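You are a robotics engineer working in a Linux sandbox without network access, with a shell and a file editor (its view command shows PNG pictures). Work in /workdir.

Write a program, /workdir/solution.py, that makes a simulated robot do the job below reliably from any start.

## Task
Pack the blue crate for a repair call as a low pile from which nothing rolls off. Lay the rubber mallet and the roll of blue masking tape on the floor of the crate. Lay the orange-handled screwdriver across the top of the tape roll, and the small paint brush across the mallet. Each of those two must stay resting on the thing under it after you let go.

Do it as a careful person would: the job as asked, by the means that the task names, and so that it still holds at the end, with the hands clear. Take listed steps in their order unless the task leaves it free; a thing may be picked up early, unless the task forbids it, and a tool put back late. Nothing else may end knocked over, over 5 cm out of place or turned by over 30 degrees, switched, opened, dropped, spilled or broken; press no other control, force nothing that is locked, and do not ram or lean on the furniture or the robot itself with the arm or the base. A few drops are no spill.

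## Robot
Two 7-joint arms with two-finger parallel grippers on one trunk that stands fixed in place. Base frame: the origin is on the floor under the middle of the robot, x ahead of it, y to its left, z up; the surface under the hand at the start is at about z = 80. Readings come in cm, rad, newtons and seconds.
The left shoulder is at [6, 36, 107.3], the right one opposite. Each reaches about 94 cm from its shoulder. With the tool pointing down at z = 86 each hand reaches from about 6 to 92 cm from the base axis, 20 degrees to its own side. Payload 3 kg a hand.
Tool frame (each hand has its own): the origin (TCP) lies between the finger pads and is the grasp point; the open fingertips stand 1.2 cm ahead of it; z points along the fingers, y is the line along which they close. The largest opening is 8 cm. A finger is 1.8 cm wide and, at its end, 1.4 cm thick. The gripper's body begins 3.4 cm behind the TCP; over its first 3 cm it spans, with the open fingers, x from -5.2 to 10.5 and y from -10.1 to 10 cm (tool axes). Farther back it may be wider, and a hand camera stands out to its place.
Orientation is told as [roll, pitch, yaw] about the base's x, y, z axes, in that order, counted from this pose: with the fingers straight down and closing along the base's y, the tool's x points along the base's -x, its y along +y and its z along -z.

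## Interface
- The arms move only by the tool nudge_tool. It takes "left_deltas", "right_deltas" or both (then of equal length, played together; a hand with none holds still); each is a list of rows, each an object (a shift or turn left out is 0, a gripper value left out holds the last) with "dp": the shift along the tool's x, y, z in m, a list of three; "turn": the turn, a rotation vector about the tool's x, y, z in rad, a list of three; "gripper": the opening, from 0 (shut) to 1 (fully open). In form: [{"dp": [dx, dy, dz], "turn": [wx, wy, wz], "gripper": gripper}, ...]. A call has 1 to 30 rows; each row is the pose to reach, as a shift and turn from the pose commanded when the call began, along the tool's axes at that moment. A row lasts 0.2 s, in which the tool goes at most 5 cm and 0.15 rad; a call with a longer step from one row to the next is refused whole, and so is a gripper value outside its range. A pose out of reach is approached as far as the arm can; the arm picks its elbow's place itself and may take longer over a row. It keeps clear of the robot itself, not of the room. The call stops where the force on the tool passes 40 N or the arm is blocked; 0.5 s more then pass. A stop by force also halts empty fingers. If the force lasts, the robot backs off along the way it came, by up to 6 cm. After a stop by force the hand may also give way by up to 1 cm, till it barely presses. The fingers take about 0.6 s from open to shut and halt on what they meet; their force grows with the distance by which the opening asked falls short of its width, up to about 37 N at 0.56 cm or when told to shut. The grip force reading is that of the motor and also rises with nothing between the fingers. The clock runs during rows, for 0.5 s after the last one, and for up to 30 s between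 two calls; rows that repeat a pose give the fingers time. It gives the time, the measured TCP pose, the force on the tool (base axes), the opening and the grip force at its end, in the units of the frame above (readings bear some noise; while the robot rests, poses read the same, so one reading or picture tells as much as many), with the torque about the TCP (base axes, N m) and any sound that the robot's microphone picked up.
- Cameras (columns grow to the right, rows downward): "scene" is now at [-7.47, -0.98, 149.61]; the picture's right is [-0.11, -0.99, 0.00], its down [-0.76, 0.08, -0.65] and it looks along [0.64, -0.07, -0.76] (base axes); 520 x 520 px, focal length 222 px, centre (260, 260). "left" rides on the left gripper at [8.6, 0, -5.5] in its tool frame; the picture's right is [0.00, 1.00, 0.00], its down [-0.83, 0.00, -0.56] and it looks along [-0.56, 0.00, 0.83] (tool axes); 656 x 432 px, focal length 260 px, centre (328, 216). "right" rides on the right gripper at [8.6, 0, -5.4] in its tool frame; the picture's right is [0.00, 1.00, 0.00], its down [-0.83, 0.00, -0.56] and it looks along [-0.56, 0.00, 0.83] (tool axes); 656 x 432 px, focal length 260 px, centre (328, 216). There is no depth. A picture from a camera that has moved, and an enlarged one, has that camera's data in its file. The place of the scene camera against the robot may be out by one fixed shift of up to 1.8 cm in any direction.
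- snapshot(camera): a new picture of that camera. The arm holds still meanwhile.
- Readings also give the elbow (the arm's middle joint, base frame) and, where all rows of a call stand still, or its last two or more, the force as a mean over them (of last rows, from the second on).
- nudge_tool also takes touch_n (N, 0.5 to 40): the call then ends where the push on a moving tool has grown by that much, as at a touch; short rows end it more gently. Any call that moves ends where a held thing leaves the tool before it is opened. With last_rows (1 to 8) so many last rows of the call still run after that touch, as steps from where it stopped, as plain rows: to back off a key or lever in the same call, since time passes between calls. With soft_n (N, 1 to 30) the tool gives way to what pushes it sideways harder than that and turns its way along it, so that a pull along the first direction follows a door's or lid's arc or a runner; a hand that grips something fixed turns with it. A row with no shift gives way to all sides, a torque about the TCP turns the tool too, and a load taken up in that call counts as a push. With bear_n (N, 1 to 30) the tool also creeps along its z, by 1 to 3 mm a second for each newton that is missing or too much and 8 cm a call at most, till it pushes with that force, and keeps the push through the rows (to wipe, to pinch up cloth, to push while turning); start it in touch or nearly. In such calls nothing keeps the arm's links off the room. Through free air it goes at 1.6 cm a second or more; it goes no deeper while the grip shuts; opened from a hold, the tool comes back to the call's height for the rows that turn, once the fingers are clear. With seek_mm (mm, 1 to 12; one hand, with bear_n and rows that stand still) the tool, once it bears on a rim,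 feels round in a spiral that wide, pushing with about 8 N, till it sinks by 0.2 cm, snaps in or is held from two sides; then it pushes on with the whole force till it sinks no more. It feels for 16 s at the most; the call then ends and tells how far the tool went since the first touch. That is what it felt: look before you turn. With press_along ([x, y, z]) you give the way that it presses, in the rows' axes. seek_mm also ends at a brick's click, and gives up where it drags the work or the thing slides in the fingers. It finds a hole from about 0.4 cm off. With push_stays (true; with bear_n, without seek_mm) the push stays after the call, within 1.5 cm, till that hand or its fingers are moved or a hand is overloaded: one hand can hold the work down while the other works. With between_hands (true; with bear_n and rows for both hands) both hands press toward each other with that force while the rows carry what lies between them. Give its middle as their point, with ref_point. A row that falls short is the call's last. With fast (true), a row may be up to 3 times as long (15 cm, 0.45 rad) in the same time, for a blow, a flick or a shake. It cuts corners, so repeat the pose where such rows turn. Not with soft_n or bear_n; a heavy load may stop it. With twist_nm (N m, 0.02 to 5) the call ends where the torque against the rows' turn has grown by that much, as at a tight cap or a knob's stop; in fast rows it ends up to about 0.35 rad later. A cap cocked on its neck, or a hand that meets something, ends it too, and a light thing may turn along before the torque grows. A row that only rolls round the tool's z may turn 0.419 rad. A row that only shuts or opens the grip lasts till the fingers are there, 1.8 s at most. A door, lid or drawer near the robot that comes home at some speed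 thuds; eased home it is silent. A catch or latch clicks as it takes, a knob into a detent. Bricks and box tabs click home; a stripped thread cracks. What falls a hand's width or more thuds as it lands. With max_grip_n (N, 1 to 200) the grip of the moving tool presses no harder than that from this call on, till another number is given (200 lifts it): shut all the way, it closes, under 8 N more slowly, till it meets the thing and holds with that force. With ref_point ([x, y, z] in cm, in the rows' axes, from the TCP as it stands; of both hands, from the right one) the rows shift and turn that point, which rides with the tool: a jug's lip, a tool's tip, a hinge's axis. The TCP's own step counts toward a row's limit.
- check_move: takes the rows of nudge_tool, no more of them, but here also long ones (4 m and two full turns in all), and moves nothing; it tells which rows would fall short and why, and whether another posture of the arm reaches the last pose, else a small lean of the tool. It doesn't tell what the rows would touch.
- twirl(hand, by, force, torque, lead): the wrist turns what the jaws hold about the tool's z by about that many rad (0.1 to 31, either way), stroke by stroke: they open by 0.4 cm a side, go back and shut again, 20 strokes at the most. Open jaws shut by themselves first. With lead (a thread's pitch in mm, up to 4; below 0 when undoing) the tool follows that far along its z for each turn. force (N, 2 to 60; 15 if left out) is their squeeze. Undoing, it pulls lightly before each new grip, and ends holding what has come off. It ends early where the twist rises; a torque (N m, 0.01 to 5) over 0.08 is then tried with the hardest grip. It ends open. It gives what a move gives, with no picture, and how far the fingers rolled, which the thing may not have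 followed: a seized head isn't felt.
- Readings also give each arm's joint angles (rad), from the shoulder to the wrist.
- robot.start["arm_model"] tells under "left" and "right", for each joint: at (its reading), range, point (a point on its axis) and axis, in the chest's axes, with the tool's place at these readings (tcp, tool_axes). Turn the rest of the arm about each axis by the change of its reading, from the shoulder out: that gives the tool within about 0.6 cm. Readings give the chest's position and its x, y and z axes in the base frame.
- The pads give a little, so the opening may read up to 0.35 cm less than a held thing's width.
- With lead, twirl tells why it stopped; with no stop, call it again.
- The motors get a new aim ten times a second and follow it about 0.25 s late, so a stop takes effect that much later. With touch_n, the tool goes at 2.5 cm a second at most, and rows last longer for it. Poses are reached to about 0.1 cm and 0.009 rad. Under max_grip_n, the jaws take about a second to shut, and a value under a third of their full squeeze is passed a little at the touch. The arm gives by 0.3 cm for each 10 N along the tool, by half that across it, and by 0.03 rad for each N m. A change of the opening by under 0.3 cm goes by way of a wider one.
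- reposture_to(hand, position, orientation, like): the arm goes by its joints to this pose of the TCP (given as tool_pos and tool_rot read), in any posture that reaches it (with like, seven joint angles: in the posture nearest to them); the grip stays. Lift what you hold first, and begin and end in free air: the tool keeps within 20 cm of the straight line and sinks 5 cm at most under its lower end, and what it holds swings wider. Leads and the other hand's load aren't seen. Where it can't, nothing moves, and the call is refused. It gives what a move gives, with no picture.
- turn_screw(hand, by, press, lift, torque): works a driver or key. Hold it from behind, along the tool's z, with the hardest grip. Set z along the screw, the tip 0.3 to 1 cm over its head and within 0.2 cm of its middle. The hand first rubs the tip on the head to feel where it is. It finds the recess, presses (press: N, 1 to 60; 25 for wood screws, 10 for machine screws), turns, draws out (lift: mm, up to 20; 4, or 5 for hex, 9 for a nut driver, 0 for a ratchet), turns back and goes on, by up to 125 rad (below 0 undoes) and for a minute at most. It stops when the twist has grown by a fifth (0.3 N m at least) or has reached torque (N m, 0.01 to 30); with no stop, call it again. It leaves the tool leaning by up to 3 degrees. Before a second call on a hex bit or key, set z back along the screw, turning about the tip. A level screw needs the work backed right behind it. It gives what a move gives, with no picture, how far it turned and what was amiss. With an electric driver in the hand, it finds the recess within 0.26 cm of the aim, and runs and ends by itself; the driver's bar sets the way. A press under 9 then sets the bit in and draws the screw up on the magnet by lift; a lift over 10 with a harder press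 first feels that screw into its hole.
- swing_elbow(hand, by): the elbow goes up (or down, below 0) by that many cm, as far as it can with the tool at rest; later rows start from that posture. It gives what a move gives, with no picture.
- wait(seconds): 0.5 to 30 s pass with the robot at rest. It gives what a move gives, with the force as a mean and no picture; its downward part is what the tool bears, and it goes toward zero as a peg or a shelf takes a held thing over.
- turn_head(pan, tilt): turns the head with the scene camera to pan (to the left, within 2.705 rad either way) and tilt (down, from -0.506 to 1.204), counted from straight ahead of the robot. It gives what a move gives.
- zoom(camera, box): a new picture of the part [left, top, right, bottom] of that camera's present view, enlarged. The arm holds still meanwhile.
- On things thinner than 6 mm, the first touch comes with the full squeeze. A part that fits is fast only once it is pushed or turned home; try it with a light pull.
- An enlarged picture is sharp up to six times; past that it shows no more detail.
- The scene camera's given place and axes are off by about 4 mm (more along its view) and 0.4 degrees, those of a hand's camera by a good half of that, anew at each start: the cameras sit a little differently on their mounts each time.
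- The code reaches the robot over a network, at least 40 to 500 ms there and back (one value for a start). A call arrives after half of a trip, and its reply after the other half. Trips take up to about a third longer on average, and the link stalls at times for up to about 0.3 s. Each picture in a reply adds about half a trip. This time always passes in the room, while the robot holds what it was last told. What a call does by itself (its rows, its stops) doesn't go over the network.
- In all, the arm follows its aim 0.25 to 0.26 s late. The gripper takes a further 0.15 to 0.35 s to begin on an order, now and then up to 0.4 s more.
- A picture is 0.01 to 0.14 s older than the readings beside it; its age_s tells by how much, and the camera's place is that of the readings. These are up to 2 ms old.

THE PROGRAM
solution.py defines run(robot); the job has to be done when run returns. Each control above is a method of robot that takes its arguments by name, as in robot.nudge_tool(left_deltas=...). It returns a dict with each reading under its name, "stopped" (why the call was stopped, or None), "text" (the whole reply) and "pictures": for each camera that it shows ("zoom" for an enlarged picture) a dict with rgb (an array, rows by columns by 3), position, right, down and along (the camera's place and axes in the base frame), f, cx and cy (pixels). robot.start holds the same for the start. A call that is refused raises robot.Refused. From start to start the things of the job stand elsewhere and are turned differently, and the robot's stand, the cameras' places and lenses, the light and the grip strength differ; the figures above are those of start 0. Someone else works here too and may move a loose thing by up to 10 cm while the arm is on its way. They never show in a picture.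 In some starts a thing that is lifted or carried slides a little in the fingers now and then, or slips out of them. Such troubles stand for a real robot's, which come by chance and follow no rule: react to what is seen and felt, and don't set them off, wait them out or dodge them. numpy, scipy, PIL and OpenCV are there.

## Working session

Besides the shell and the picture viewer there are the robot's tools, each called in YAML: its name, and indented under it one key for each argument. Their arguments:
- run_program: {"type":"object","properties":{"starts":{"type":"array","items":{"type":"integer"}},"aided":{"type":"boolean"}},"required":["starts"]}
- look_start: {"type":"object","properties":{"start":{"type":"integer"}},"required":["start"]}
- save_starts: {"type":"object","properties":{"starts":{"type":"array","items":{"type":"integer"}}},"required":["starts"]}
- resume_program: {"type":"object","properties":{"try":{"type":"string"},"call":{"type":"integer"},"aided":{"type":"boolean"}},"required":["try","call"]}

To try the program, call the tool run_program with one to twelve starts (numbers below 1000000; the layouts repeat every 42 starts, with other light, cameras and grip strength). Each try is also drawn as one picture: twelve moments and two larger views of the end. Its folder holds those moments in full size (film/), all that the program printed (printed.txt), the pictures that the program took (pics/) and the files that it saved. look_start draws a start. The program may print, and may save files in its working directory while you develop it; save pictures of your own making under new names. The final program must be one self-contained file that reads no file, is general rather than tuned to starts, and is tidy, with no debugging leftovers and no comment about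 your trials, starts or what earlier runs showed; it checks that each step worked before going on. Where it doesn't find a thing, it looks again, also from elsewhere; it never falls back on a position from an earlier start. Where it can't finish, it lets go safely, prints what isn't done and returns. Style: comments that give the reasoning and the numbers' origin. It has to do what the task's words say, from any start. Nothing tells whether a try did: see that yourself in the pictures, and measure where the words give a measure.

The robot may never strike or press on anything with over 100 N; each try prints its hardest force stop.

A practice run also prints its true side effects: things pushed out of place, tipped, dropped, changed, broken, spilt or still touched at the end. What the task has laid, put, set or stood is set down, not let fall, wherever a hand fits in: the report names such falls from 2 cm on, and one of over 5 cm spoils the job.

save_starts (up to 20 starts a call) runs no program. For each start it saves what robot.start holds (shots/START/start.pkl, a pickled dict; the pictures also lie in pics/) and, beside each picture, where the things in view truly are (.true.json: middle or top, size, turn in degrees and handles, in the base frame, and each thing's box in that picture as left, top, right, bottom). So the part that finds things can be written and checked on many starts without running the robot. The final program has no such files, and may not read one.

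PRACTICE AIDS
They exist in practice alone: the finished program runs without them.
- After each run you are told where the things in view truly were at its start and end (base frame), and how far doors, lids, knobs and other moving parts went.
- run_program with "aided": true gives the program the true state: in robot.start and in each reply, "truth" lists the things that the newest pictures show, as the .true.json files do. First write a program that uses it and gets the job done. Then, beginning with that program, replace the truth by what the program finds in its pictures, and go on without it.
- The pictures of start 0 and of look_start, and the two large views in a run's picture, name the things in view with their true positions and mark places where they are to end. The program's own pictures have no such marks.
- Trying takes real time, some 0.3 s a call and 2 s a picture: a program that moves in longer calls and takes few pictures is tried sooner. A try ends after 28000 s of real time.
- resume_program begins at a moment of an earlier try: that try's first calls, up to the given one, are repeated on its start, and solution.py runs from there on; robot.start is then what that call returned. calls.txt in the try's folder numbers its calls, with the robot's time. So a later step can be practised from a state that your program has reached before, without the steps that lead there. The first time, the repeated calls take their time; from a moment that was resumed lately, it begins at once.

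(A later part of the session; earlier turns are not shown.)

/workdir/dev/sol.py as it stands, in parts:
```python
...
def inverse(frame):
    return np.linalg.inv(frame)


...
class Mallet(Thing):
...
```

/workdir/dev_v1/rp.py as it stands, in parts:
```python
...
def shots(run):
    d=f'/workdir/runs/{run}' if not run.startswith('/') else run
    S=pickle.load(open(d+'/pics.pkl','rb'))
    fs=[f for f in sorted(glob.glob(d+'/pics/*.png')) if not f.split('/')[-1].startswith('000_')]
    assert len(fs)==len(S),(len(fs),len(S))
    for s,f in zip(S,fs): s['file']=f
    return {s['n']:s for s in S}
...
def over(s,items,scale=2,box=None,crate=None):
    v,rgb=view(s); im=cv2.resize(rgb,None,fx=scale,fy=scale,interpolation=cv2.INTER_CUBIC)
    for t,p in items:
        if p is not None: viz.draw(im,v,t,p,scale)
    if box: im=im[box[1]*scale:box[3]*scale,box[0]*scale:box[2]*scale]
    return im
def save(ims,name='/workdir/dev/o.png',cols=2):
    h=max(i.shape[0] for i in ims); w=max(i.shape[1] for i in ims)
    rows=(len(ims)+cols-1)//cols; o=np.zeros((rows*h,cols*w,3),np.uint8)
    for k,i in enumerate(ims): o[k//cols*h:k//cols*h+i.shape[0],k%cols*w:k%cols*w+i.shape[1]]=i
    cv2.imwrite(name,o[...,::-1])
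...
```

```bash
cd /workdir/dev; cat rp.py t5.py; ls ../runs; nproc
```

```text
# replay helpers: pictures of a run with their logged state
import pickle,glob,numpy as np,cv2,sys
sys.path.insert(0,'/workdir/dev')
from util import load
from sol import *
import viz
def shots(run):
    d=f'/workdir/runs/{run}' if not run.startswith('/') else run
    S=pickle.load(open(d+'/pics.pkl','rb'))
    fs=[f for f in sorted(glob.glob(d+'/pics/*.png')) if not f.split('/')[-1].startswith('000_')]
    assert len(fs)==len(S),(len(fs),len(S))
    for s,f in zip(S,fs): s['file']=f
    return {s['n']:s for s in S}
def view(s):
    p=load(s['file']); return View(p,s['tool'],s['opening']),p['rgb']
def over(s,items,scale=2,box=None,crate=None):
    v,rgb=view(s); im=cv2.resize(rgb,None,fx=scale,fy=scale,interpolation=cv2.INTER_CUBIC)
    for t,p in items:
        if p is not None: viz.draw(im,v,t,p,scale)
    if box: im=im[box[1]*scale:box[3]*scale,box[0]*scale:box[2]*scale]
    return im
def save(ims,name='/workdir/dev/o.png',cols=2):
    h=max(i.shape[0] for i in ims); w=max(i.shape[1] for i in ims)
    rows=(len(ims)+cols-1)//cols; o=np.zeros((rows*h,cols*w,3),np.uint8)
    for k,i in enumerate(ims): o[k//cols*h:k//cols*h+i.shape[0],k%cols*w:k%cols*w+i.shape[1]]=i
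    cv2.imwrite(name,o[...,::-1])
def tp(thing,t,z=None,pitch=None):
    P=thing.lying(*t['centre'][:2],np.radians(t['yaw']),FLOOR_Z if z is None else z)
    return P
# replay track / see_held on a run's pictures
from rp import *
import types,time
def fakejob(s):
    j=Job.__new__(Job); j.room=r=Room(); r.near,r.right,r.left,r.pile_front,r.pile_end=(47,-50.5,43,100,-36.5); r.crate=s['crate']
    for t in r.things: t.pose=s['est'][t.name]
    return j
def err(P,t):
    d=apply(inverse(pose(*t['centre'],np.radians(t['yaw']))),[P[:3,3]])[0]
    return f"d{d.round(2)} yaw{np.degrees(wrap(yaw_of(P)-np.radians(t['yaw']))):.1f} p{np.degrees(-np.arcsin(P[2,0])):.1f} tilt{t['tilt']}"
if __name__=='__main__':
  S=shots('012_start11'); N=sorted(S)
  for ns,name in (((14,),'mallet'),((17,),'mallet'),((47,),'mallet'),((67,69),'mallet'),((95,97),'tape'),((125,127),'screwdriver'),((130,),'brush'),((133,),'brush'),((166,168),'brush'),((170,172),'brush'),((170,172),'mallet'),((170,172),'tape'),((170,172),'screwdriver'),((175,),'brush'),((178,),'brush'),((203,205),'brush'),((208,),'brush'),((245,),'mallet')):
    ns=[min(N,key=lambda k:abs(k-n)) for n in ns]
    s=S[ns[-1]]; j=fakejob(s); t=[t for t in j.room.things if t.name==name][0]
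    for o in j.room.things:
        if o.name=='mallet' and j.room.holds(o): o.pose=o.lying(*o.pose[:2,3],yaw_of(o.pose),FLOOR_Z)
        if o.name=='brush' and j.room.holds(o): o.pose=o.pose.copy(); o.pose[2,3]=84.3
    acc=j.accept; out=[]
    j.accept=lambda th,f:(out.append(f[0]),acc(th,f))[1]
    t0=time.time(); ok=j.track([view(S[n])[0] for n in ns],t); f=out[0]
    print(ns,name,ok,f'q{f.quality:.2f}/{f.share:.2f}',err(f.pose,s['truth'][name]),round(time.time()-t0,1))
  for ns in ((53,55,57,60),(81,83,85,88),(110,112,114,117),(139,142,144,147),(184,186,188,191)):
    arm=types.SimpleNamespace(held=S[ns[0]]['held'])
    for n in ns:
        s=S[n]; j=fakejob(s); arm.tool=s['tool']; arm.thing=[t for t in j.room.things if t.name==s['thing']][0]
        j.see_held(arm,view(s)[0]); print(n,s['thing'],err(arm.thing.pose,s['truth'][s['thing']]))
002_start0
003_start14
004_start7
005_start7
006_start7
007_start7
008_start0
008_start6
009_start0
010_start0
010_start1
010_start2
010_start3
010_start4
010_start5
010_start6
010_start7
010_start8
010_start9
011_start10
011_start11
011_start12
011_start13
011_start14
011_start15
011_start16
011_start17
011_start18
011_start19
012_start11
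013_start0
013_start1
013_start14
013_start5
013_start8
013_start9
2
```

```bash
cd /workdir/runs; cat 013_start9/log.txt | cut -c1-190 | sed -n 1,140p
```

```text
[9 14s]  crate (75.87,-23.46,80.60 y179.0 p-0.0 r0.0) 
[9 14s]  see mallet True q0.63/1.00 n9 (82.14,25.28,82.00 y-96.2 p-1.6 r-0.3) ERR s0.04 l-0.15 y0.8 tz82.9 tilt0
[9 14s]  see tape True q0.96/1.00 n9 (59.08,10.09,81.24 y7.4 p-0.0 r0.0) ERR s-0.22 l-0.05 y0.0 tz81.2 tilt0
[9 14s]  see screwdriver True q0.52/1.00 n9 (91.78,-51.97,81.37 y-178.3 p2.5 r0.1) ERR s-0.08 l0.07 y-0.3 tz81.5 tilt0
[9 14s]  see brush True q0.73/1.00 n9 (71.28,-49.70,80.60 y-19.9 p0.8 r-0.0) ERR s-0.17 l-0.17 y0.1 tz80.6 tilt0
[9 14s] ADVANCE mallet
[10 31s] PICK mallet left c3.7 o5.0 tilt5 (81.34,17.84,82.50 y-96.1 p-5.0 r-0.3) at [7.5 0.  0.3] stop (70.00,11.50,82.10 y-66.2 p-3.4 r-0.0)
[13 37s]  see mallet True q0.86/0.65 n1 (82.23,25.19,82.09 y-97.1 p-1.2 r-0.3) ERR s0.12 l-0.05 y-0.1 tz82.9 tilt0
[13 37s]  crate (75.89,-22.66,80.60 y178.5 p-0.0 r0.0) 
[16 44s]  see mallet True q0.87/0.50 n1 (82.21,25.19,82.10 y-96.9 p-2.7 r-0.4) ERR s0.12 l-0.08 y0.1 tz82.9 tilt0
[19 50s]  gripped 2.26 (-7.49,-0.14,0.11 y0.1 p3.6 r-0.1)
[23 57s]  held mallet (-7.68,-0.05,0.09 y-0.0 p3.5 r-0.0) open2.26 ERR s-0.00 l-0.05 y-0.5 tz99.5 tilt1
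[26 64s]  held mallet (-7.58,-0.07,0.09 y0.0 p3.5 r-0.1) open2.26 ERR s0.04 l-0.05 y0.1 tz85.4 tilt1
[28 68s]    stop  [73.06, 4.64, 82.96] [-1.1, -0.1, -2.6]
[28 68s]  down (70.00,11.50,82.10 y-66.2 p-3.4 r-0.0) dz0.03
[33 76s]  see mallet True q0.83/0.62 n1 (70.09,11.51,82.09 y-66.5 p-2.0 r-0.4) ERR s0.07 l-0.05 y-0.5 tz82.9 tilt0
[33 76s] ADVANCE mallet
[34 83s] PICK mallet right c1.3 o5.0 tilt7 (72.55,5.84,82.60 y-66.6 p1.5 r6.5) at [6.2 0.  0.3] stop None
[37 90s]  see mallet True q0.88/0.73 n1 (70.07,11.29,82.10 y-66.4 p-1.7 r-0.3) ERR s0.27 l-0.15 y-0.4 tz82.9 tilt0
[37 90s]  crate (75.78,-23.06,80.60 y179.0 p-0.0 r0.0) ERR s-0.32 l0.23 y0.0 tz87.5 tilt0
[40 97s]  see mallet True q0.87/0.52 n1 (70.07,11.31,82.09 y-66.2 p-2.9 r-0.3) ERR s0.26 l-0.15 y-0.2 tz82.9 tilt0
[43 103s]  gripped 2.29 (-6.18,-0.12,-0.67 y0.2 p-3.3 r-7.0)
[47 113s]  crate (76.27,-23.47,80.60 y179.0 p-0.0 r0.0) ERR s0.18 l-0.17 y0.0 tz87.5 tilt0
[47 113s]  held mallet (-5.94,-0.16,-0.75 y0.4 p-4.5 r-7.0) open2.29 ERR s0.61 l-0.12 y0.6 tz110.8 tilt2
[49 115s]  held mallet (-6.07,-0.15,-0.76 y0.3 p-4.5 r-7.0) open2.29 ERR s0.43 l-0.12 y-0.4 tz99.7 tilt1
[52 122s]  held mallet (-6.03,-0.20,-0.78 y0.3 p-4.9 r-7.1) open2.29 ERR s0.43 l-0.18 y-0.4 tz86.1 tilt1
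[54 127s]    stop  [82.31, -21.7, 83.29] [-0.5, -0.3, -3.7]
[54 127s]  down (76.74,-19.48,82.70 y-22.2 p-3.4 r-0.0) dz-0.06
[61 136s]  crate (76.38,-23.37,80.60 y178.5 p-0.0 r0.0) ERR s0.28 l-0.07 y-0.5 tz87.5 tilt0
[61 136s]  see mallet True q0.81/0.85 n1 (76.71,-19.49,82.68 y-22.2 p-0.8 r0.1) ERR s0.39 l-0.14 y0.8 tz83.5 tilt0
[61 136s] ADVANCE tape
[61 136s] PICK tape right c0.3 o4.4 tilt7 (58.47,14.75,81.55 y7.4 p6.9 r0.0) at [0.  4.7 0.3] stop None
[64 142s]  see tape True q0.99/1.00 n1 (59.37,9.93,81.25 y6.3 p0.0 r-0.0) ERR s0.09 l-0.16 y0.0 tz81.2 tilt0
[64 142s]  crate (76.39,-23.07,80.60 y178.5 p-0.0 r0.0) ERR s0.28 l0.23 y-0.5 tz87.5 tilt0
[67 149s]  see tape True q1.00/0.83 n1 (59.38,9.95,81.25 y5.5 p-0.1 r-0.0) ERR s0.11 l-0.13 y0.0 tz81.2 tilt0
[70 155s]  gripped 1.55 (0.01,-4.74,-0.35 y0.0 p-6.8 r0.0)
[73 162s]    stop stopped in row 8 (right hand): the held thing left the tool; the commanded pose is now the measured one [61.65, 6.25, 104.03] [0.4, -0.8, 0.7]
[73 162s] SETBACK the tape slipped out of the fingers
[73 162s] ADVANCE tape
[73 162s] FIND tape
[79 171s]  see tape True q0.97/1.00 n3 (58.68,9.74,81.25 y108.6 p-0.1 r0.0) ERR s0.10 l-0.15 y0.0 tz81.2 tilt0
[79 171s] PICK tape right c0.4 o4.4 tilt7 (54.22,8.24,81.55 y108.6 p6.8 r0.0) at [-0.   4.7  0.3] stop None
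[82 176s]  see tape True q0.99/1.00 n1 (58.74,9.96,81.24 y107.2 p0.1 r0.0) ERR s0.13 l0.08 y0.0 tz81.2 tilt0
[82 176s]  crate (76.39,-23.07,80.60 y178.5 p-0.0 r0.0) ERR s0.28 l0.23 y-0.5 tz87.5 tilt0
[85 183s]  see tape True q1.00/0.83 n1 (58.73,9.98,81.24 y105.5 p-0.1 r-0.0) ERR s0.11 l0.10 y0.0 tz81.2 tilt0
[88 189s]  gripped 1.85 (0.03,-4.70,-0.22 y0.1 p-6.8 r-0.1)
[90 193s] SETBACK the tape slipped out of the fingers
[90 193s] ADVANCE tape
[90 193s] FIND tape
[96 203s]  see tape True q0.97/1.00 n3 (59.10,9.43,81.25 y84.3 p0.0 r0.0) ERR s0.09 l-0.17 y0.0 tz81.2 tilt0
[96 203s] PICK tape right c0.4 o4.4 tilt7 (57.43,5.03,81.55 y159.3 p6.9 r0.0) at [0.  4.7 0.3] stop None
[99 210s]  see tape True q0.99/1.00 n1 (59.04,9.70,81.23 y85.7 p0.1 r-0.1) ERR s0.04 l0.10 y0.0 tz81.2 tilt0
[99 210s]  crate (76.09,-22.87,80.60 y179.0 p-0.0 r0.0) ERR s-0.02 l0.43 y0.0 tz87.5 tilt0
[102 217s]  see tape True q1.00/0.82 n1 (58.99,9.71,81.23 y87.6 p-0.0 r-0.0) ERR s-0.01 l0.11 y0.0 tz81.2 tilt0
[105 223s]  gripped 1.74 (0.08,-4.69,-0.38 y-0.3 p-6.7 r-0.1)
[110 239s]  crate (75.98,-23.37,80.60 y179.5 p-0.0 r0.0) ERR s-0.11 l-0.07 y0.5 tz87.5 tilt0
[110 239s]  held tape (-0.01,-4.69,-0.38 y-0.4 p-7.6 r-0.2) open1.68 ERR s-0.05 l0.10 y0.0 tz110.1 tilt1
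[112 241s]  held tape (-0.03,-4.70,-0.37 y-0.4 p-7.3 r-0.2) open1.68 ERR s-0.03 l0.09 y0.0 tz99.1 tilt0
[115 249s]  held tape (0.01,-4.70,-0.37 y-0.4 p-7.3 r-0.2) open1.68 ERR s-0.07 l0.09 y0.0 tz84.3 tilt0
[117 253s]    stop  [72.63, -25.95, 82.31] [-0.2, -0.3, -1.3]
[117 253s]  down (67.96,-25.80,81.85 y-90.5 p-0.0 r0.0) dz0.07
[124 265s]  crate (76.38,-23.47,80.60 y179.0 p-0.0 r0.0) ERR s0.29 l-0.17 y0.0 tz87.5 tilt0
[124 265s]  see tape True q0.95/0.89 n1 (67.93,-25.90,81.84 y-86.8 p0.3 r-0.0) ERR s-0.07 l0.09 y0.0 tz81.8 tilt0
[124 265s] ADVANCE screwdriver
[124 265s] PICK screwdriver right c8.4 o3.2 tilt15 (87.20,-52.16,81.86 y0.8 p-14.0 r4.5) at [4.6 0.  0.7] stop (62.00,7.50,81.30 y-178.3 p2.3 r0.0)
[127 271s]  see screwdriver True q0.81/1.00 n1 (91.72,-52.04,81.29 y-178.7 p2.5 r-0.0) ERR s-0.02 l0.14 y-0.7 tz81.5 tilt0
[127 271s]  crate (76.38,-23.67,80.60 y178.5 p-0.0 r0.0) ERR s0.28 l-0.37 y-0.5 tz87.5 tilt0
[130 278s]  see screwdriver True q0.81/0.98 n1 (91.56,-52.06,81.28 y-178.7 p2.1 r-0.0) ERR s0.14 l0.15 y-0.7 tz81.5 tilt0
[133 284s]  gripped 0.47 (4.37,0.02,-1.54 y179.8 p-11.4 r-0.0)
[137 294s]  held screwdriver (4.57,-0.08,-1.46 y-179.5 p-9.9 r-0.0) open0.49 ERR s0.02 l0.09 y0.4 tz99.0 tilt11
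[141 303s]  held screwdriver (4.72,-0.05,-1.31 y-179.6 p-7.8 r-0.1) open0.49 ERR s-0.12 l0.11 y0.4 tz83.4 tilt12
[143 307s]    stop  [57.11, 7.39, 81.83] [0.6, 1.0, 0.5]
[143 307s]  down (62.00,7.50,81.30 y-178.3 p2.3 r0.0) dz0.06
[148 315s]  see screwdriver True q0.82/1.00 n1 (61.87,7.16,81.29 y-179.4 p2.9 r-0.1) ERR s-0.07 l0.14 y-0.4 tz81.5 tilt0
[148 315s] ADVANCE screwdriver
[148 315s] PICK screwdriver right c0.1 o5.9 tilt1 (66.85,7.22,81.75 y0.6 p-0.6 r0.1) at [-5.  -0.   0.2] stop None
[151 318s]  see screwdriver True q0.82/0.82 n1 (61.91,7.14,81.31 y-179.0 p3.4 r0.0) ERR s-0.11 l0.16 y-0.0 tz81.5 tilt0
[151 318s]  crate (76.39,-23.27,80.60 y178.5 p-0.0 r0.0) ERR s0.29 l0.03 y-0.5 tz87.5 tilt0
[154 325s]  see screwdriver True q0.89/0.77 n1 (61.90,7.17,81.29 y-179.4 p2.7 r-0.0) ERR s-0.09 l0.14 y-0.4 tz81.5 tilt0
[157 331s]  gripped 3.21 (-4.92,0.06,-0.38 y179.5 p2.4 r-0.0)
[161 342s]  crate (76.09,-23.17,80.60 y179.0 p-0.0 r0.0) ERR s-0.01 l0.13 y0.0 tz87.5 tilt0
[161 342s]  held screwdriver (-5.07,-0.05,-0.36 y179.2 p2.1 r-0.1) open3.21 ERR s0.06 l0.11 y-0.7 tz110.5 tilt7
[163 344s]  held screwdriver (-5.04,-0.00,-0.41 y178.7 p2.7 r-0.1) open3.21 ERR s0.03 l0.07 y-1.3 tz99.2 tilt7
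[163 344s]  below tape (68.12,-25.73,81.84 y-86.8 p0.3 r-0.0) ERR s0.02 l-0.14 y0.0 tz81.8 tilt0
[166 351s]  held screwdriver (-4.94,-0.03,-0.54 y178.6 p4.5 r-0.1) open3.21 ERR s-0.11 l0.03 y-1.6 tz86.7 tilt7
[166 351s]  below tape (68.06,-25.69,81.84 y-86.8 p0.2 r-0.0) ERR s0.08 l-0.09 y0.0 tz81.8 tilt0
[168 355s]    stop  [66.35, -24.87, 84.77] [-0.4, -0.4, -0.2]
[168 355s]  down (70.65,-27.19,84.04 y-30.0 p4.0 r-9.1) dz0.21
[175 368s]  crate (76.38,-23.47,80.60 y179.0 p-0.0 r0.0) ERR s0.29 l-0.17 y0.0 tz87.5 tilt0
[175 368s]  see screwdriver True q0.72/0.83 n1 (71.79,-27.60,81.93 y-28.8 p2.4 r0.0) ERR s0.26 l-0.08 y1.2 tz84.0 tilt22
[175 368s] ADVANCE screwdriver
[175 368s] PICK screwdriver right c0.9 o5.9 tilt0 (67.41,-25.20,82.34 y151.2 p-0.1 r-0.0) at [-5.   0.   0.2] stop None
[178 376s]  see screwdriver True q0.74/0.88 n1 (71.01,-26.81,81.89 y-29.0 p17.9 r0.5) ERR s-0.81 l0.21 y1.0 tz84.0 tilt22
[178 376s]  crate (76.09,-23.27,80.60 y179.0 p-0.0 r0.0) ERR s-0.01 l0.03 y0.0 tz87.5 tilt0
[181 383s]  see screwdriver True q0.68/0.80 n1 (70.62,-26.67,82.05 y-28.8 p16.4 r0.5) ERR s-1.21 l0.14 y1.2 tz84.0 tilt22
[183 387s]    stop  [66.29, -24.18, 84.32] [0.4, 0.3, 0.1]
[183 387s] SETBACK the hand touched something on its way down to the screwdriver
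[185 392s] ADVANCE screwdriver
[185 392s] PICK screwdriver right c0.7 o5.9 tilt15 (66.48,-24.37,83.66 y151.3 p-14.2 r3.9) at [-5.   0.   0.2] stop None
[188 394s]  see screwdriver True q0.69/0.66 n1 (71.00,-26.83,81.92 y-29.1 p18.1 r0.6) ERR s-0.85 l0.28 y0.9 tz84.0 tilt22
[188 394s]  crate (75.99,-23.17,80.60 y179.5 p-0.0 r0.0) ERR s-0.11 l0.13 y0.5 tz87.5 tilt0
[191 401s]  see screwdriver True q0.64/0.76 n1 (70.40,-26.63,82.17 y-29.3 p15.5 r1.1) ERR s-1.47 l0.15 y0.7 tz84.0 tilt22
[193 405s]    stop  [66.35, -24.32, 84.78] [0.4, -0.3, -0.1]
[193 405s] SETBACK the hand touched something on its way down to the screwdriver
[195 409s] ADVANCE screwdriver
[195 409s] PICK screwdriver right c0.6 o5.9 tilt14 (66.26,-24.29,83.70 y150.8 p-13.2 r3.3) at [-5.   0.   0.2] stop None
[198 411s]  see screwdriver True q0.70/0.65 n1 (71.18,-26.82,81.96 y-29.2 p17.9 r1.4) ERR s-0.74 l0.24 y0.8 tz84.0 tilt22
[198 411s]  crate (76.09,-23.27,80.60 y179.0 p-0.0 r0.0) ERR s-0.01 l0.03 y0.0 tz87.5 tilt0
[201 417s]  see screwdriver True q0.66/0.77 n1 (70.53,-26.64,82.21 y-29.4 p15.1 r1.8) ERR s-1.39 l0.07 y0.6 tz84.0 tilt22
[203 422s]    stop  [66.3, -24.3, 84.71] [0.3, -0.2, 0.2]
[203 422s] SETBACK the hand touched something on its way down to the screwdriver
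[205 426s] ADVANCE screwdriver
[205 426s] PICK screwdriver right c0.6 o5.9 tilt13 (66.38,-24.29,83.71 y150.7 p-12.8 r2.6) at [-5.  -0.   0.2] stop None
[208 428s]  see screwdriver True q0.69/0.66 n1 (71.23,-26.83,82.02 y-29.2 p17.7 r2.0) ERR s-0.69 l0.25 y0.8 tz84.0 tilt22
[208 428s]  crate (75.99,-23.27,80.60 y179.0 p-0.0 r0.0) ERR s-0.11 l0.03 y0.0 tz87.5 tilt0
[211 435s]  see screwdriver True q0.66/0.76 n1 (70.66,-26.63,82.25 y-29.2 p15.1 r2.4) ERR s-1.29 l0.15 y0.8 tz84.0 tilt22
[213 439s]    stop  [66.49, -24.34, 84.69] [-0.3, 0.6, 0.2]
[213 439s] SETBACK the hand touched something on its way down to the screwdriver
[215 443s] ADVANCE screwdriver
[215 443s] PICK screwdriver right c0.6 o5.9 tilt13 (66.49,-24.29,83.74 y150.9 p-12.8 r2.0) at [-5.  -0.   0.2] stop None
[218 445s]  see screwdriver True q0.70/0.68 n1 (71.23,-26.76,82.09 y-29.0 p17.1 r2.6) ERR s-0.76 l0.18 y1.0 tz84.0 tilt22
[218 445s]  crate (76.09,-23.27,80.60 y179.0 p-0.0 r0.0) ERR s-0.01 l0.03 y0.0 tz87.5 tilt0
[221 452s]  see screwdriver True q0.65/0.76 n1 (70.70,-26.58,82.30 y-29.2 p14.7 r2.8) ERR s-1.31 l0.07 y0.8 tz84.0 tilt22
[223 456s]    stop  [66.53, -24.33, 84.61] [0.1, 0.4, -0.5]
[223 456s] SETBACK the hand touched something on its way down to the screwdriver
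[225 460s] ADVANCE screwdriver
[225 460s] PICK screwdriver right c0.6 o5.9 tilt12 (66.52,-24.25,83.76 y150.9 p-12.4 r1.6) at [-5.   0.   0.2] stop None
[228 462s]  see screwdriver True q0.69/0.68 n1 (71.30,-26.74,82.13 y-29.1 p16.9 r3.0) ERR s-0.71 l0.24 y0.9 tz84.0 tilt22
[228 462s]  crate (76.09,-23.27,80.60 y179.0 p-0.0 r0.0) ERR s-0.01 l0.03 y0.0 tz87.5 tilt0
[231 469s]  see screwdriver True q0.67/0.74 n1 (70.83,-26.55,82.32 y-29.0 p14.5 r3.0) ERR s-1.22 l0.16 y1.0 tz84.0 tilt22
[233 473s]    stop  [66.75, -24.17, 84.62] [-0.2, 0.0, -0.1]
[233 473s] SETBACK the hand touched something on its way down to the screwdriver
[235 477s] ADVANCE screwdriver
[235 477s] PICK screwdriver right c0.6 o5.9 tilt12 (66.64,-24.23,83.77 y151.1 p-12.2 r1.4) at [-5.   0.   0.2] stop None
[238 479s]  see screwdriver True q0.68/0.68 n1 (71.32,-26.76,82.18 y-29.2 p16.7 r3.0) ERR s-0.69 l0.23 y0.8 tz84.0 tilt22
[238 479s]  crate (76.09,-23.27,80.60 y179.0 p-0.0 r0.0) ERR s-0.01 l0.03 y0.0 tz87.5 tilt0
[241 486s]  see screwdriver True q0.68/0.76 n1 (70.83,-26.59,82.36 y-29.1 p14.3 r3.3) ERR s-1.20 l0.13 y0.9 tz84.0 tilt22
[243 490s]    stop  [66.65, -24.25, 84.6] [-0.1, -1.4, 1.0]
[243 490s] SETBACK the hand touched something on its way down to the screwdriver
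[245 494s] ADVANCE screwdriver
```

```bash
cd /workdir/runs; grep -H -E "held mallet|gripped|PICK mallet" 013_start*/log.txt | grep -B0 -E "mallet" | cut -c1-170
```

```text
013_start0/log.txt:[23 60s] PICK mallet left c4.0 o8.0 tilt8 (55.71,25.31,82.35 y-177.0 p-4.8 r6.6) at [7.5 0.  0.3] stop None
--
013_start0/log.txt:[36 90s]  held mallet (-6.78,0.26,-0.12 y-0.7 p2.7 r-6.6) open2.33 ERR s0.81 l0.25 y-0.5 tz110.6 tilt2
013_start0/log.txt:[38 92s]  held mallet (-6.61,0.28,-0.07 y-0.6 p3.0 r-6.6) open2.33 ERR s1.00 l0.24 y0.4 tz99.9 tilt1
013_start0/log.txt:[41 100s]  held mallet (-6.74,0.34,-0.14 y-0.4 p2.4 r-6.5) open2.33 ERR s0.91 l0.30 y-0.2 tz86.1 tilt2
--
013_start1/log.txt:[10 31s] PICK mallet left c2.2 o5.0 tilt6 (78.74,19.45,82.63 y2.5 p-5.7 r-0.3) at [ 7.5 -0.   0.3] stop (58.50,11.50,82.10 y62.5 p-3.4 r0.0)
--
013_start1/log.txt:[23 57s]  held mallet (-6.86,0.31,0.22 y-0.7 p4.0 r0.2) open2.28 ERR s1.01 l0.34 y-0.3 tz99.5 tilt1
013_start1/log.txt:[26 64s]  held mallet (-6.81,0.36,0.20 y-0.5 p3.8 r0.2) open2.28 ERR s0.97 l0.31 y-0.5 tz85.4 tilt2
013_start1/log.txt:[34 81s] PICK mallet right c1.2 o5.0 tilt6 (61.59,17.58,82.70 y63.1 p-6.0 r-0.4) at [ 7.5 -0.   0.3] stop None
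--
013_start1/log.txt:[47 109s]  held mallet (-6.58,-0.14,0.32 y0.2 p4.6 r0.1) open2.26 ERR s0.84 l-0.11 y-0.3 tz110.6 tilt1
013_start1/log.txt:[49 111s]  held mallet (-6.41,-0.17,0.36 y0.2 p4.8 r0.1) open2.26 ERR s1.07 l-0.17 y-0.0 tz99.6 tilt2
013_start1/log.txt:[52 118s]  held mallet (-6.66,-0.18,0.30 y-0.1 p4.3 r0.1) open2.26 ERR s0.85 l-0.12 y-0.1 tz85.8 tilt2
--
013_start14/log.txt:[10 34s] PICK mallet left c4.1 o5.0 tilt2 (75.87,22.19,82.40 y176.2 p2.2 r0.2) at [ 6.2 -0.   0.3] stop (59.50,12.50,82.10 y86.2 p-3.4 r-0.0)
--
013_start14/log.txt:[33 89s] PICK mallet left c3.9 o5.0 tilt0 (75.33,22.00,82.74 y175.9 p0.2 r-0.1) at [6.2 0.  0.3] stop (59.50,12.50,82.10 y85.9 p-3.4 r-0.0)
--
013_start14/log.txt:[48 128s]  held mallet (-6.30,0.05,-0.29 y-0.1 p-0.8 r-0.2) open2.3 ERR s0.30 l0.06 y0.4 tz99.8 tilt3
013_start14/log.txt:[51 135s]  held mallet (-6.08,0.01,-0.21 y-0.0 p-0.3 r-0.2) open2.3 ERR s0.58 l0.04 y-0.0 tz85.1 tilt2
013_start14/log.txt:[59 152s] PICK mallet right c0.8 o5.0 tilt5 (60.01,19.84,82.66 y86.2 p-5.5 r-0.4) at [7.5 0.  0.3] stop None
013_start14/log.txt:[67 170s] PICK mallet right c1.5 o5.0 tilt14 (59.20,25.34,82.77 y86.3 p-13.9 r-0.2) at [7.5 0.  0.3] stop None
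--
013_start14/log.txt:[80 196s]  held mallet (-8.44,-0.03,1.33 y-0.3 p11.4 r-0.0) open2.29 ERR s-0.85 l0.05 y-0.6 tz110.6 tilt3
013_start14/log.txt:[82 199s]  held mallet (-9.07,0.03,1.23 y-0.3 p10.2 r0.0) open2.29 ERR s-1.40 l0.05 y-0.5 tz99.5 tilt3
013_start14/log.txt:[85 206s]  held mallet (-9.04,0.04,1.16 y-0.3 p9.9 r0.0) open2.29 ERR s-1.45 l0.02 y-0.4 tz86.1 tilt3
--
013_start14/log.txt:[198 432s] PICK mallet right c2.3 o5.0 tilt11 (79.72,-3.55,83.19 y57.4 p-11.3 r-0.3) at [7.5 0.  0.3] stop None
--
013_start14/log.txt:[211 456s]  held mallet (-6.28,0.02,0.86 y-0.3 p9.7 r0.0) open2.29 ERR s1.31 l-0.03 y0.2 tz110.6 tilt2
013_start14/log.txt:[213 458s]  held mallet (-6.22,0.04,0.88 y-0.4 p9.8 r0.0) open2.29 ERR s1.42 l-0.03 y-0.4 tz99.6 tilt2
013_start14/log.txt:[216 466s]  held mallet (-6.39,0.00,0.85 y-0.3 p9.3 r0.1) open2.29 ERR s1.22 l-0.01 y0.2 tz86.0 tilt2
--
013_start5/log.txt:[10 30s] PICK mallet left c2.3 o5.0 tilt19 (85.67,17.36,82.36 y10.0 p-17.4 r-6.7) at [ 7.5 -0.   0.3] stop None
--
013_start5/log.txt:[23 57s]  held mallet (-5.74,0.03,1.40 y1.1 p16.3 r6.7) open2.29 ERR s2.07 l0.11 y0.7 tz110.5 tilt3
013_start5/log.txt:[25 60s]  held mallet (-5.40,0.08,1.31 y0.7 p15.5 r6.6) open2.29 ERR s2.47 l0.07 y0.5 tz99.7 tilt3
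013_start5/log.txt:[28 67s]  held mallet (-5.57,0.09,1.30 y0.2 p15.3 r6.4) open2.28 ERR s2.26 l0.05 y0.4 tz86.0 tilt4
--
013_start5/log.txt:[161 322s] PICK mallet right c2.5 o5.0 tilt8 (61.67,-23.39,83.15 y-83.6 p1.6 r-7.5) at [7.5 0.  0.3] stop None
--
013_start5/log.txt:[175 349s]  held mallet (-6.00,0.11,-0.27 y-0.3 p-0.5 r6.9) open2.29 ERR s1.76 l0.03 y0.1 tz110.6 tilt1
013_start5/log.txt:[177 351s]  held mallet (-6.01,0.07,-0.28 y-0.4 p-0.7 r6.9) open2.29 ERR s1.80 l0.07 y-0.0 tz99.1 tilt5
013_start5/log.txt:[180 358s]  held mallet (-6.05,0.07,-0.27 y-0.5 p-1.0 r6.9) open2.29 ERR s1.78 l0.05 y-0.1 tz85.4 tilt4
--
013_start8/log.txt:[9 14s] PICK mallet right c1.4 o5.0 tilt2 (59.38,19.91,82.46 y-179.0 p1.9 r0.0) at [7.5 0.  0.3] stop None
--
013_start8/log.txt:[24 64s]  held mallet (-7.39,0.07,-1.09 y0.0 p-5.8 r-0.2) open2.3 ERR s0.20 l0.08 y-0.3 tz110.7 tilt2
013_start8/log.txt:[26 66s]  held mallet (-7.39,0.07,-1.12 y0.0 p-6.0 r-0.2) open2.3 ERR s0.18 l0.11 y-0.5 tz100.1 tilt1
013_start8/log.txt:[29 74s]  held mallet (-7.42,0.07,-1.20 y-0.0 p-6.5 r-0.2) open2.3 ERR s0.08 l0.14 y-0.1 tz86.3 tilt1
--
013_start9/log.txt:[10 31s] PICK mallet left c3.7 o5.0 tilt5 (81.34,17.84,82.50 y-96.1 p-5.0 r-0.3) at [7.5 0.  0.3] stop (70.00,11.50,82.10 y-66.2 p-3.4 r-0.0)
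--
013_start9/log.txt:[23 57s]  held mallet (-7.68,-0.05,0.09 y-0.0 p3.5 r-0.0) open2.26 ERR s-0.00 l-0.05 y-0.5 tz99.5 tilt1
013_start9/log.txt:[26 64s]  held mallet (-7.58,-0.07,0.09 y0.0 p3.5 r-0.1) open2.26 ERR s0.04 l-0.05 y0.1 tz85.4 tilt1
013_start9/log.txt:[34 83s] PICK mallet right c1.3 o5.0 tilt7 (72.55,5.84,82.60 y-66.6 p1.5 r6.5) at [6.2 0.  0.3] stop None
--
013_start9/log.txt:[47 113s]  held mallet (-5.94,-0.16,-0.75 y0.4 p-4.5 r-7.0) open2.29 ERR s0.61 l-0.12 y0.6 tz110.8 tilt2
013_start9/log.txt:[49 115s]  held mallet (-6.07,-0.15,-0.76 y0.3 p-4.5 r-7.0) open2.29 ERR s0.43 l-0.12 y-0.4 tz99.7 tilt1
013_start9/log.txt:[52 122s]  held mallet (-6.03,-0.20,-0.78 y0.3 p-4.9 r-7.1) open2.29 ERR s0.43 l-0.18 y-0.4 tz86.1 tilt1
```

```bash
cd /workdir/dev; cat > t7.py <<'E'
from rp import *
from t5 import fakejob
ims=[]
for run,n in (('013_start5',23),('013_start5',28),('013_start14',82),('013_start1',47),('013_start8',24),('013_start0',38)):
    S=shots(run); s=S[n]; N=sorted(S); nx=S[N[N.index(n)+1]]
    m=Mallet(); t=s['truth']['mallet']
    P=s['tool']@inverse(nx['held']) if nx['thing'] else None
    if P is None: P=s['tool']@inverse(s['held'])
    im=over(s,[(m,P)],scale=2,box=(150,60,510,420))
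    ims.append(im)
save(ims,cols=3)
E
python t7.py
```

```text
(no output)
```

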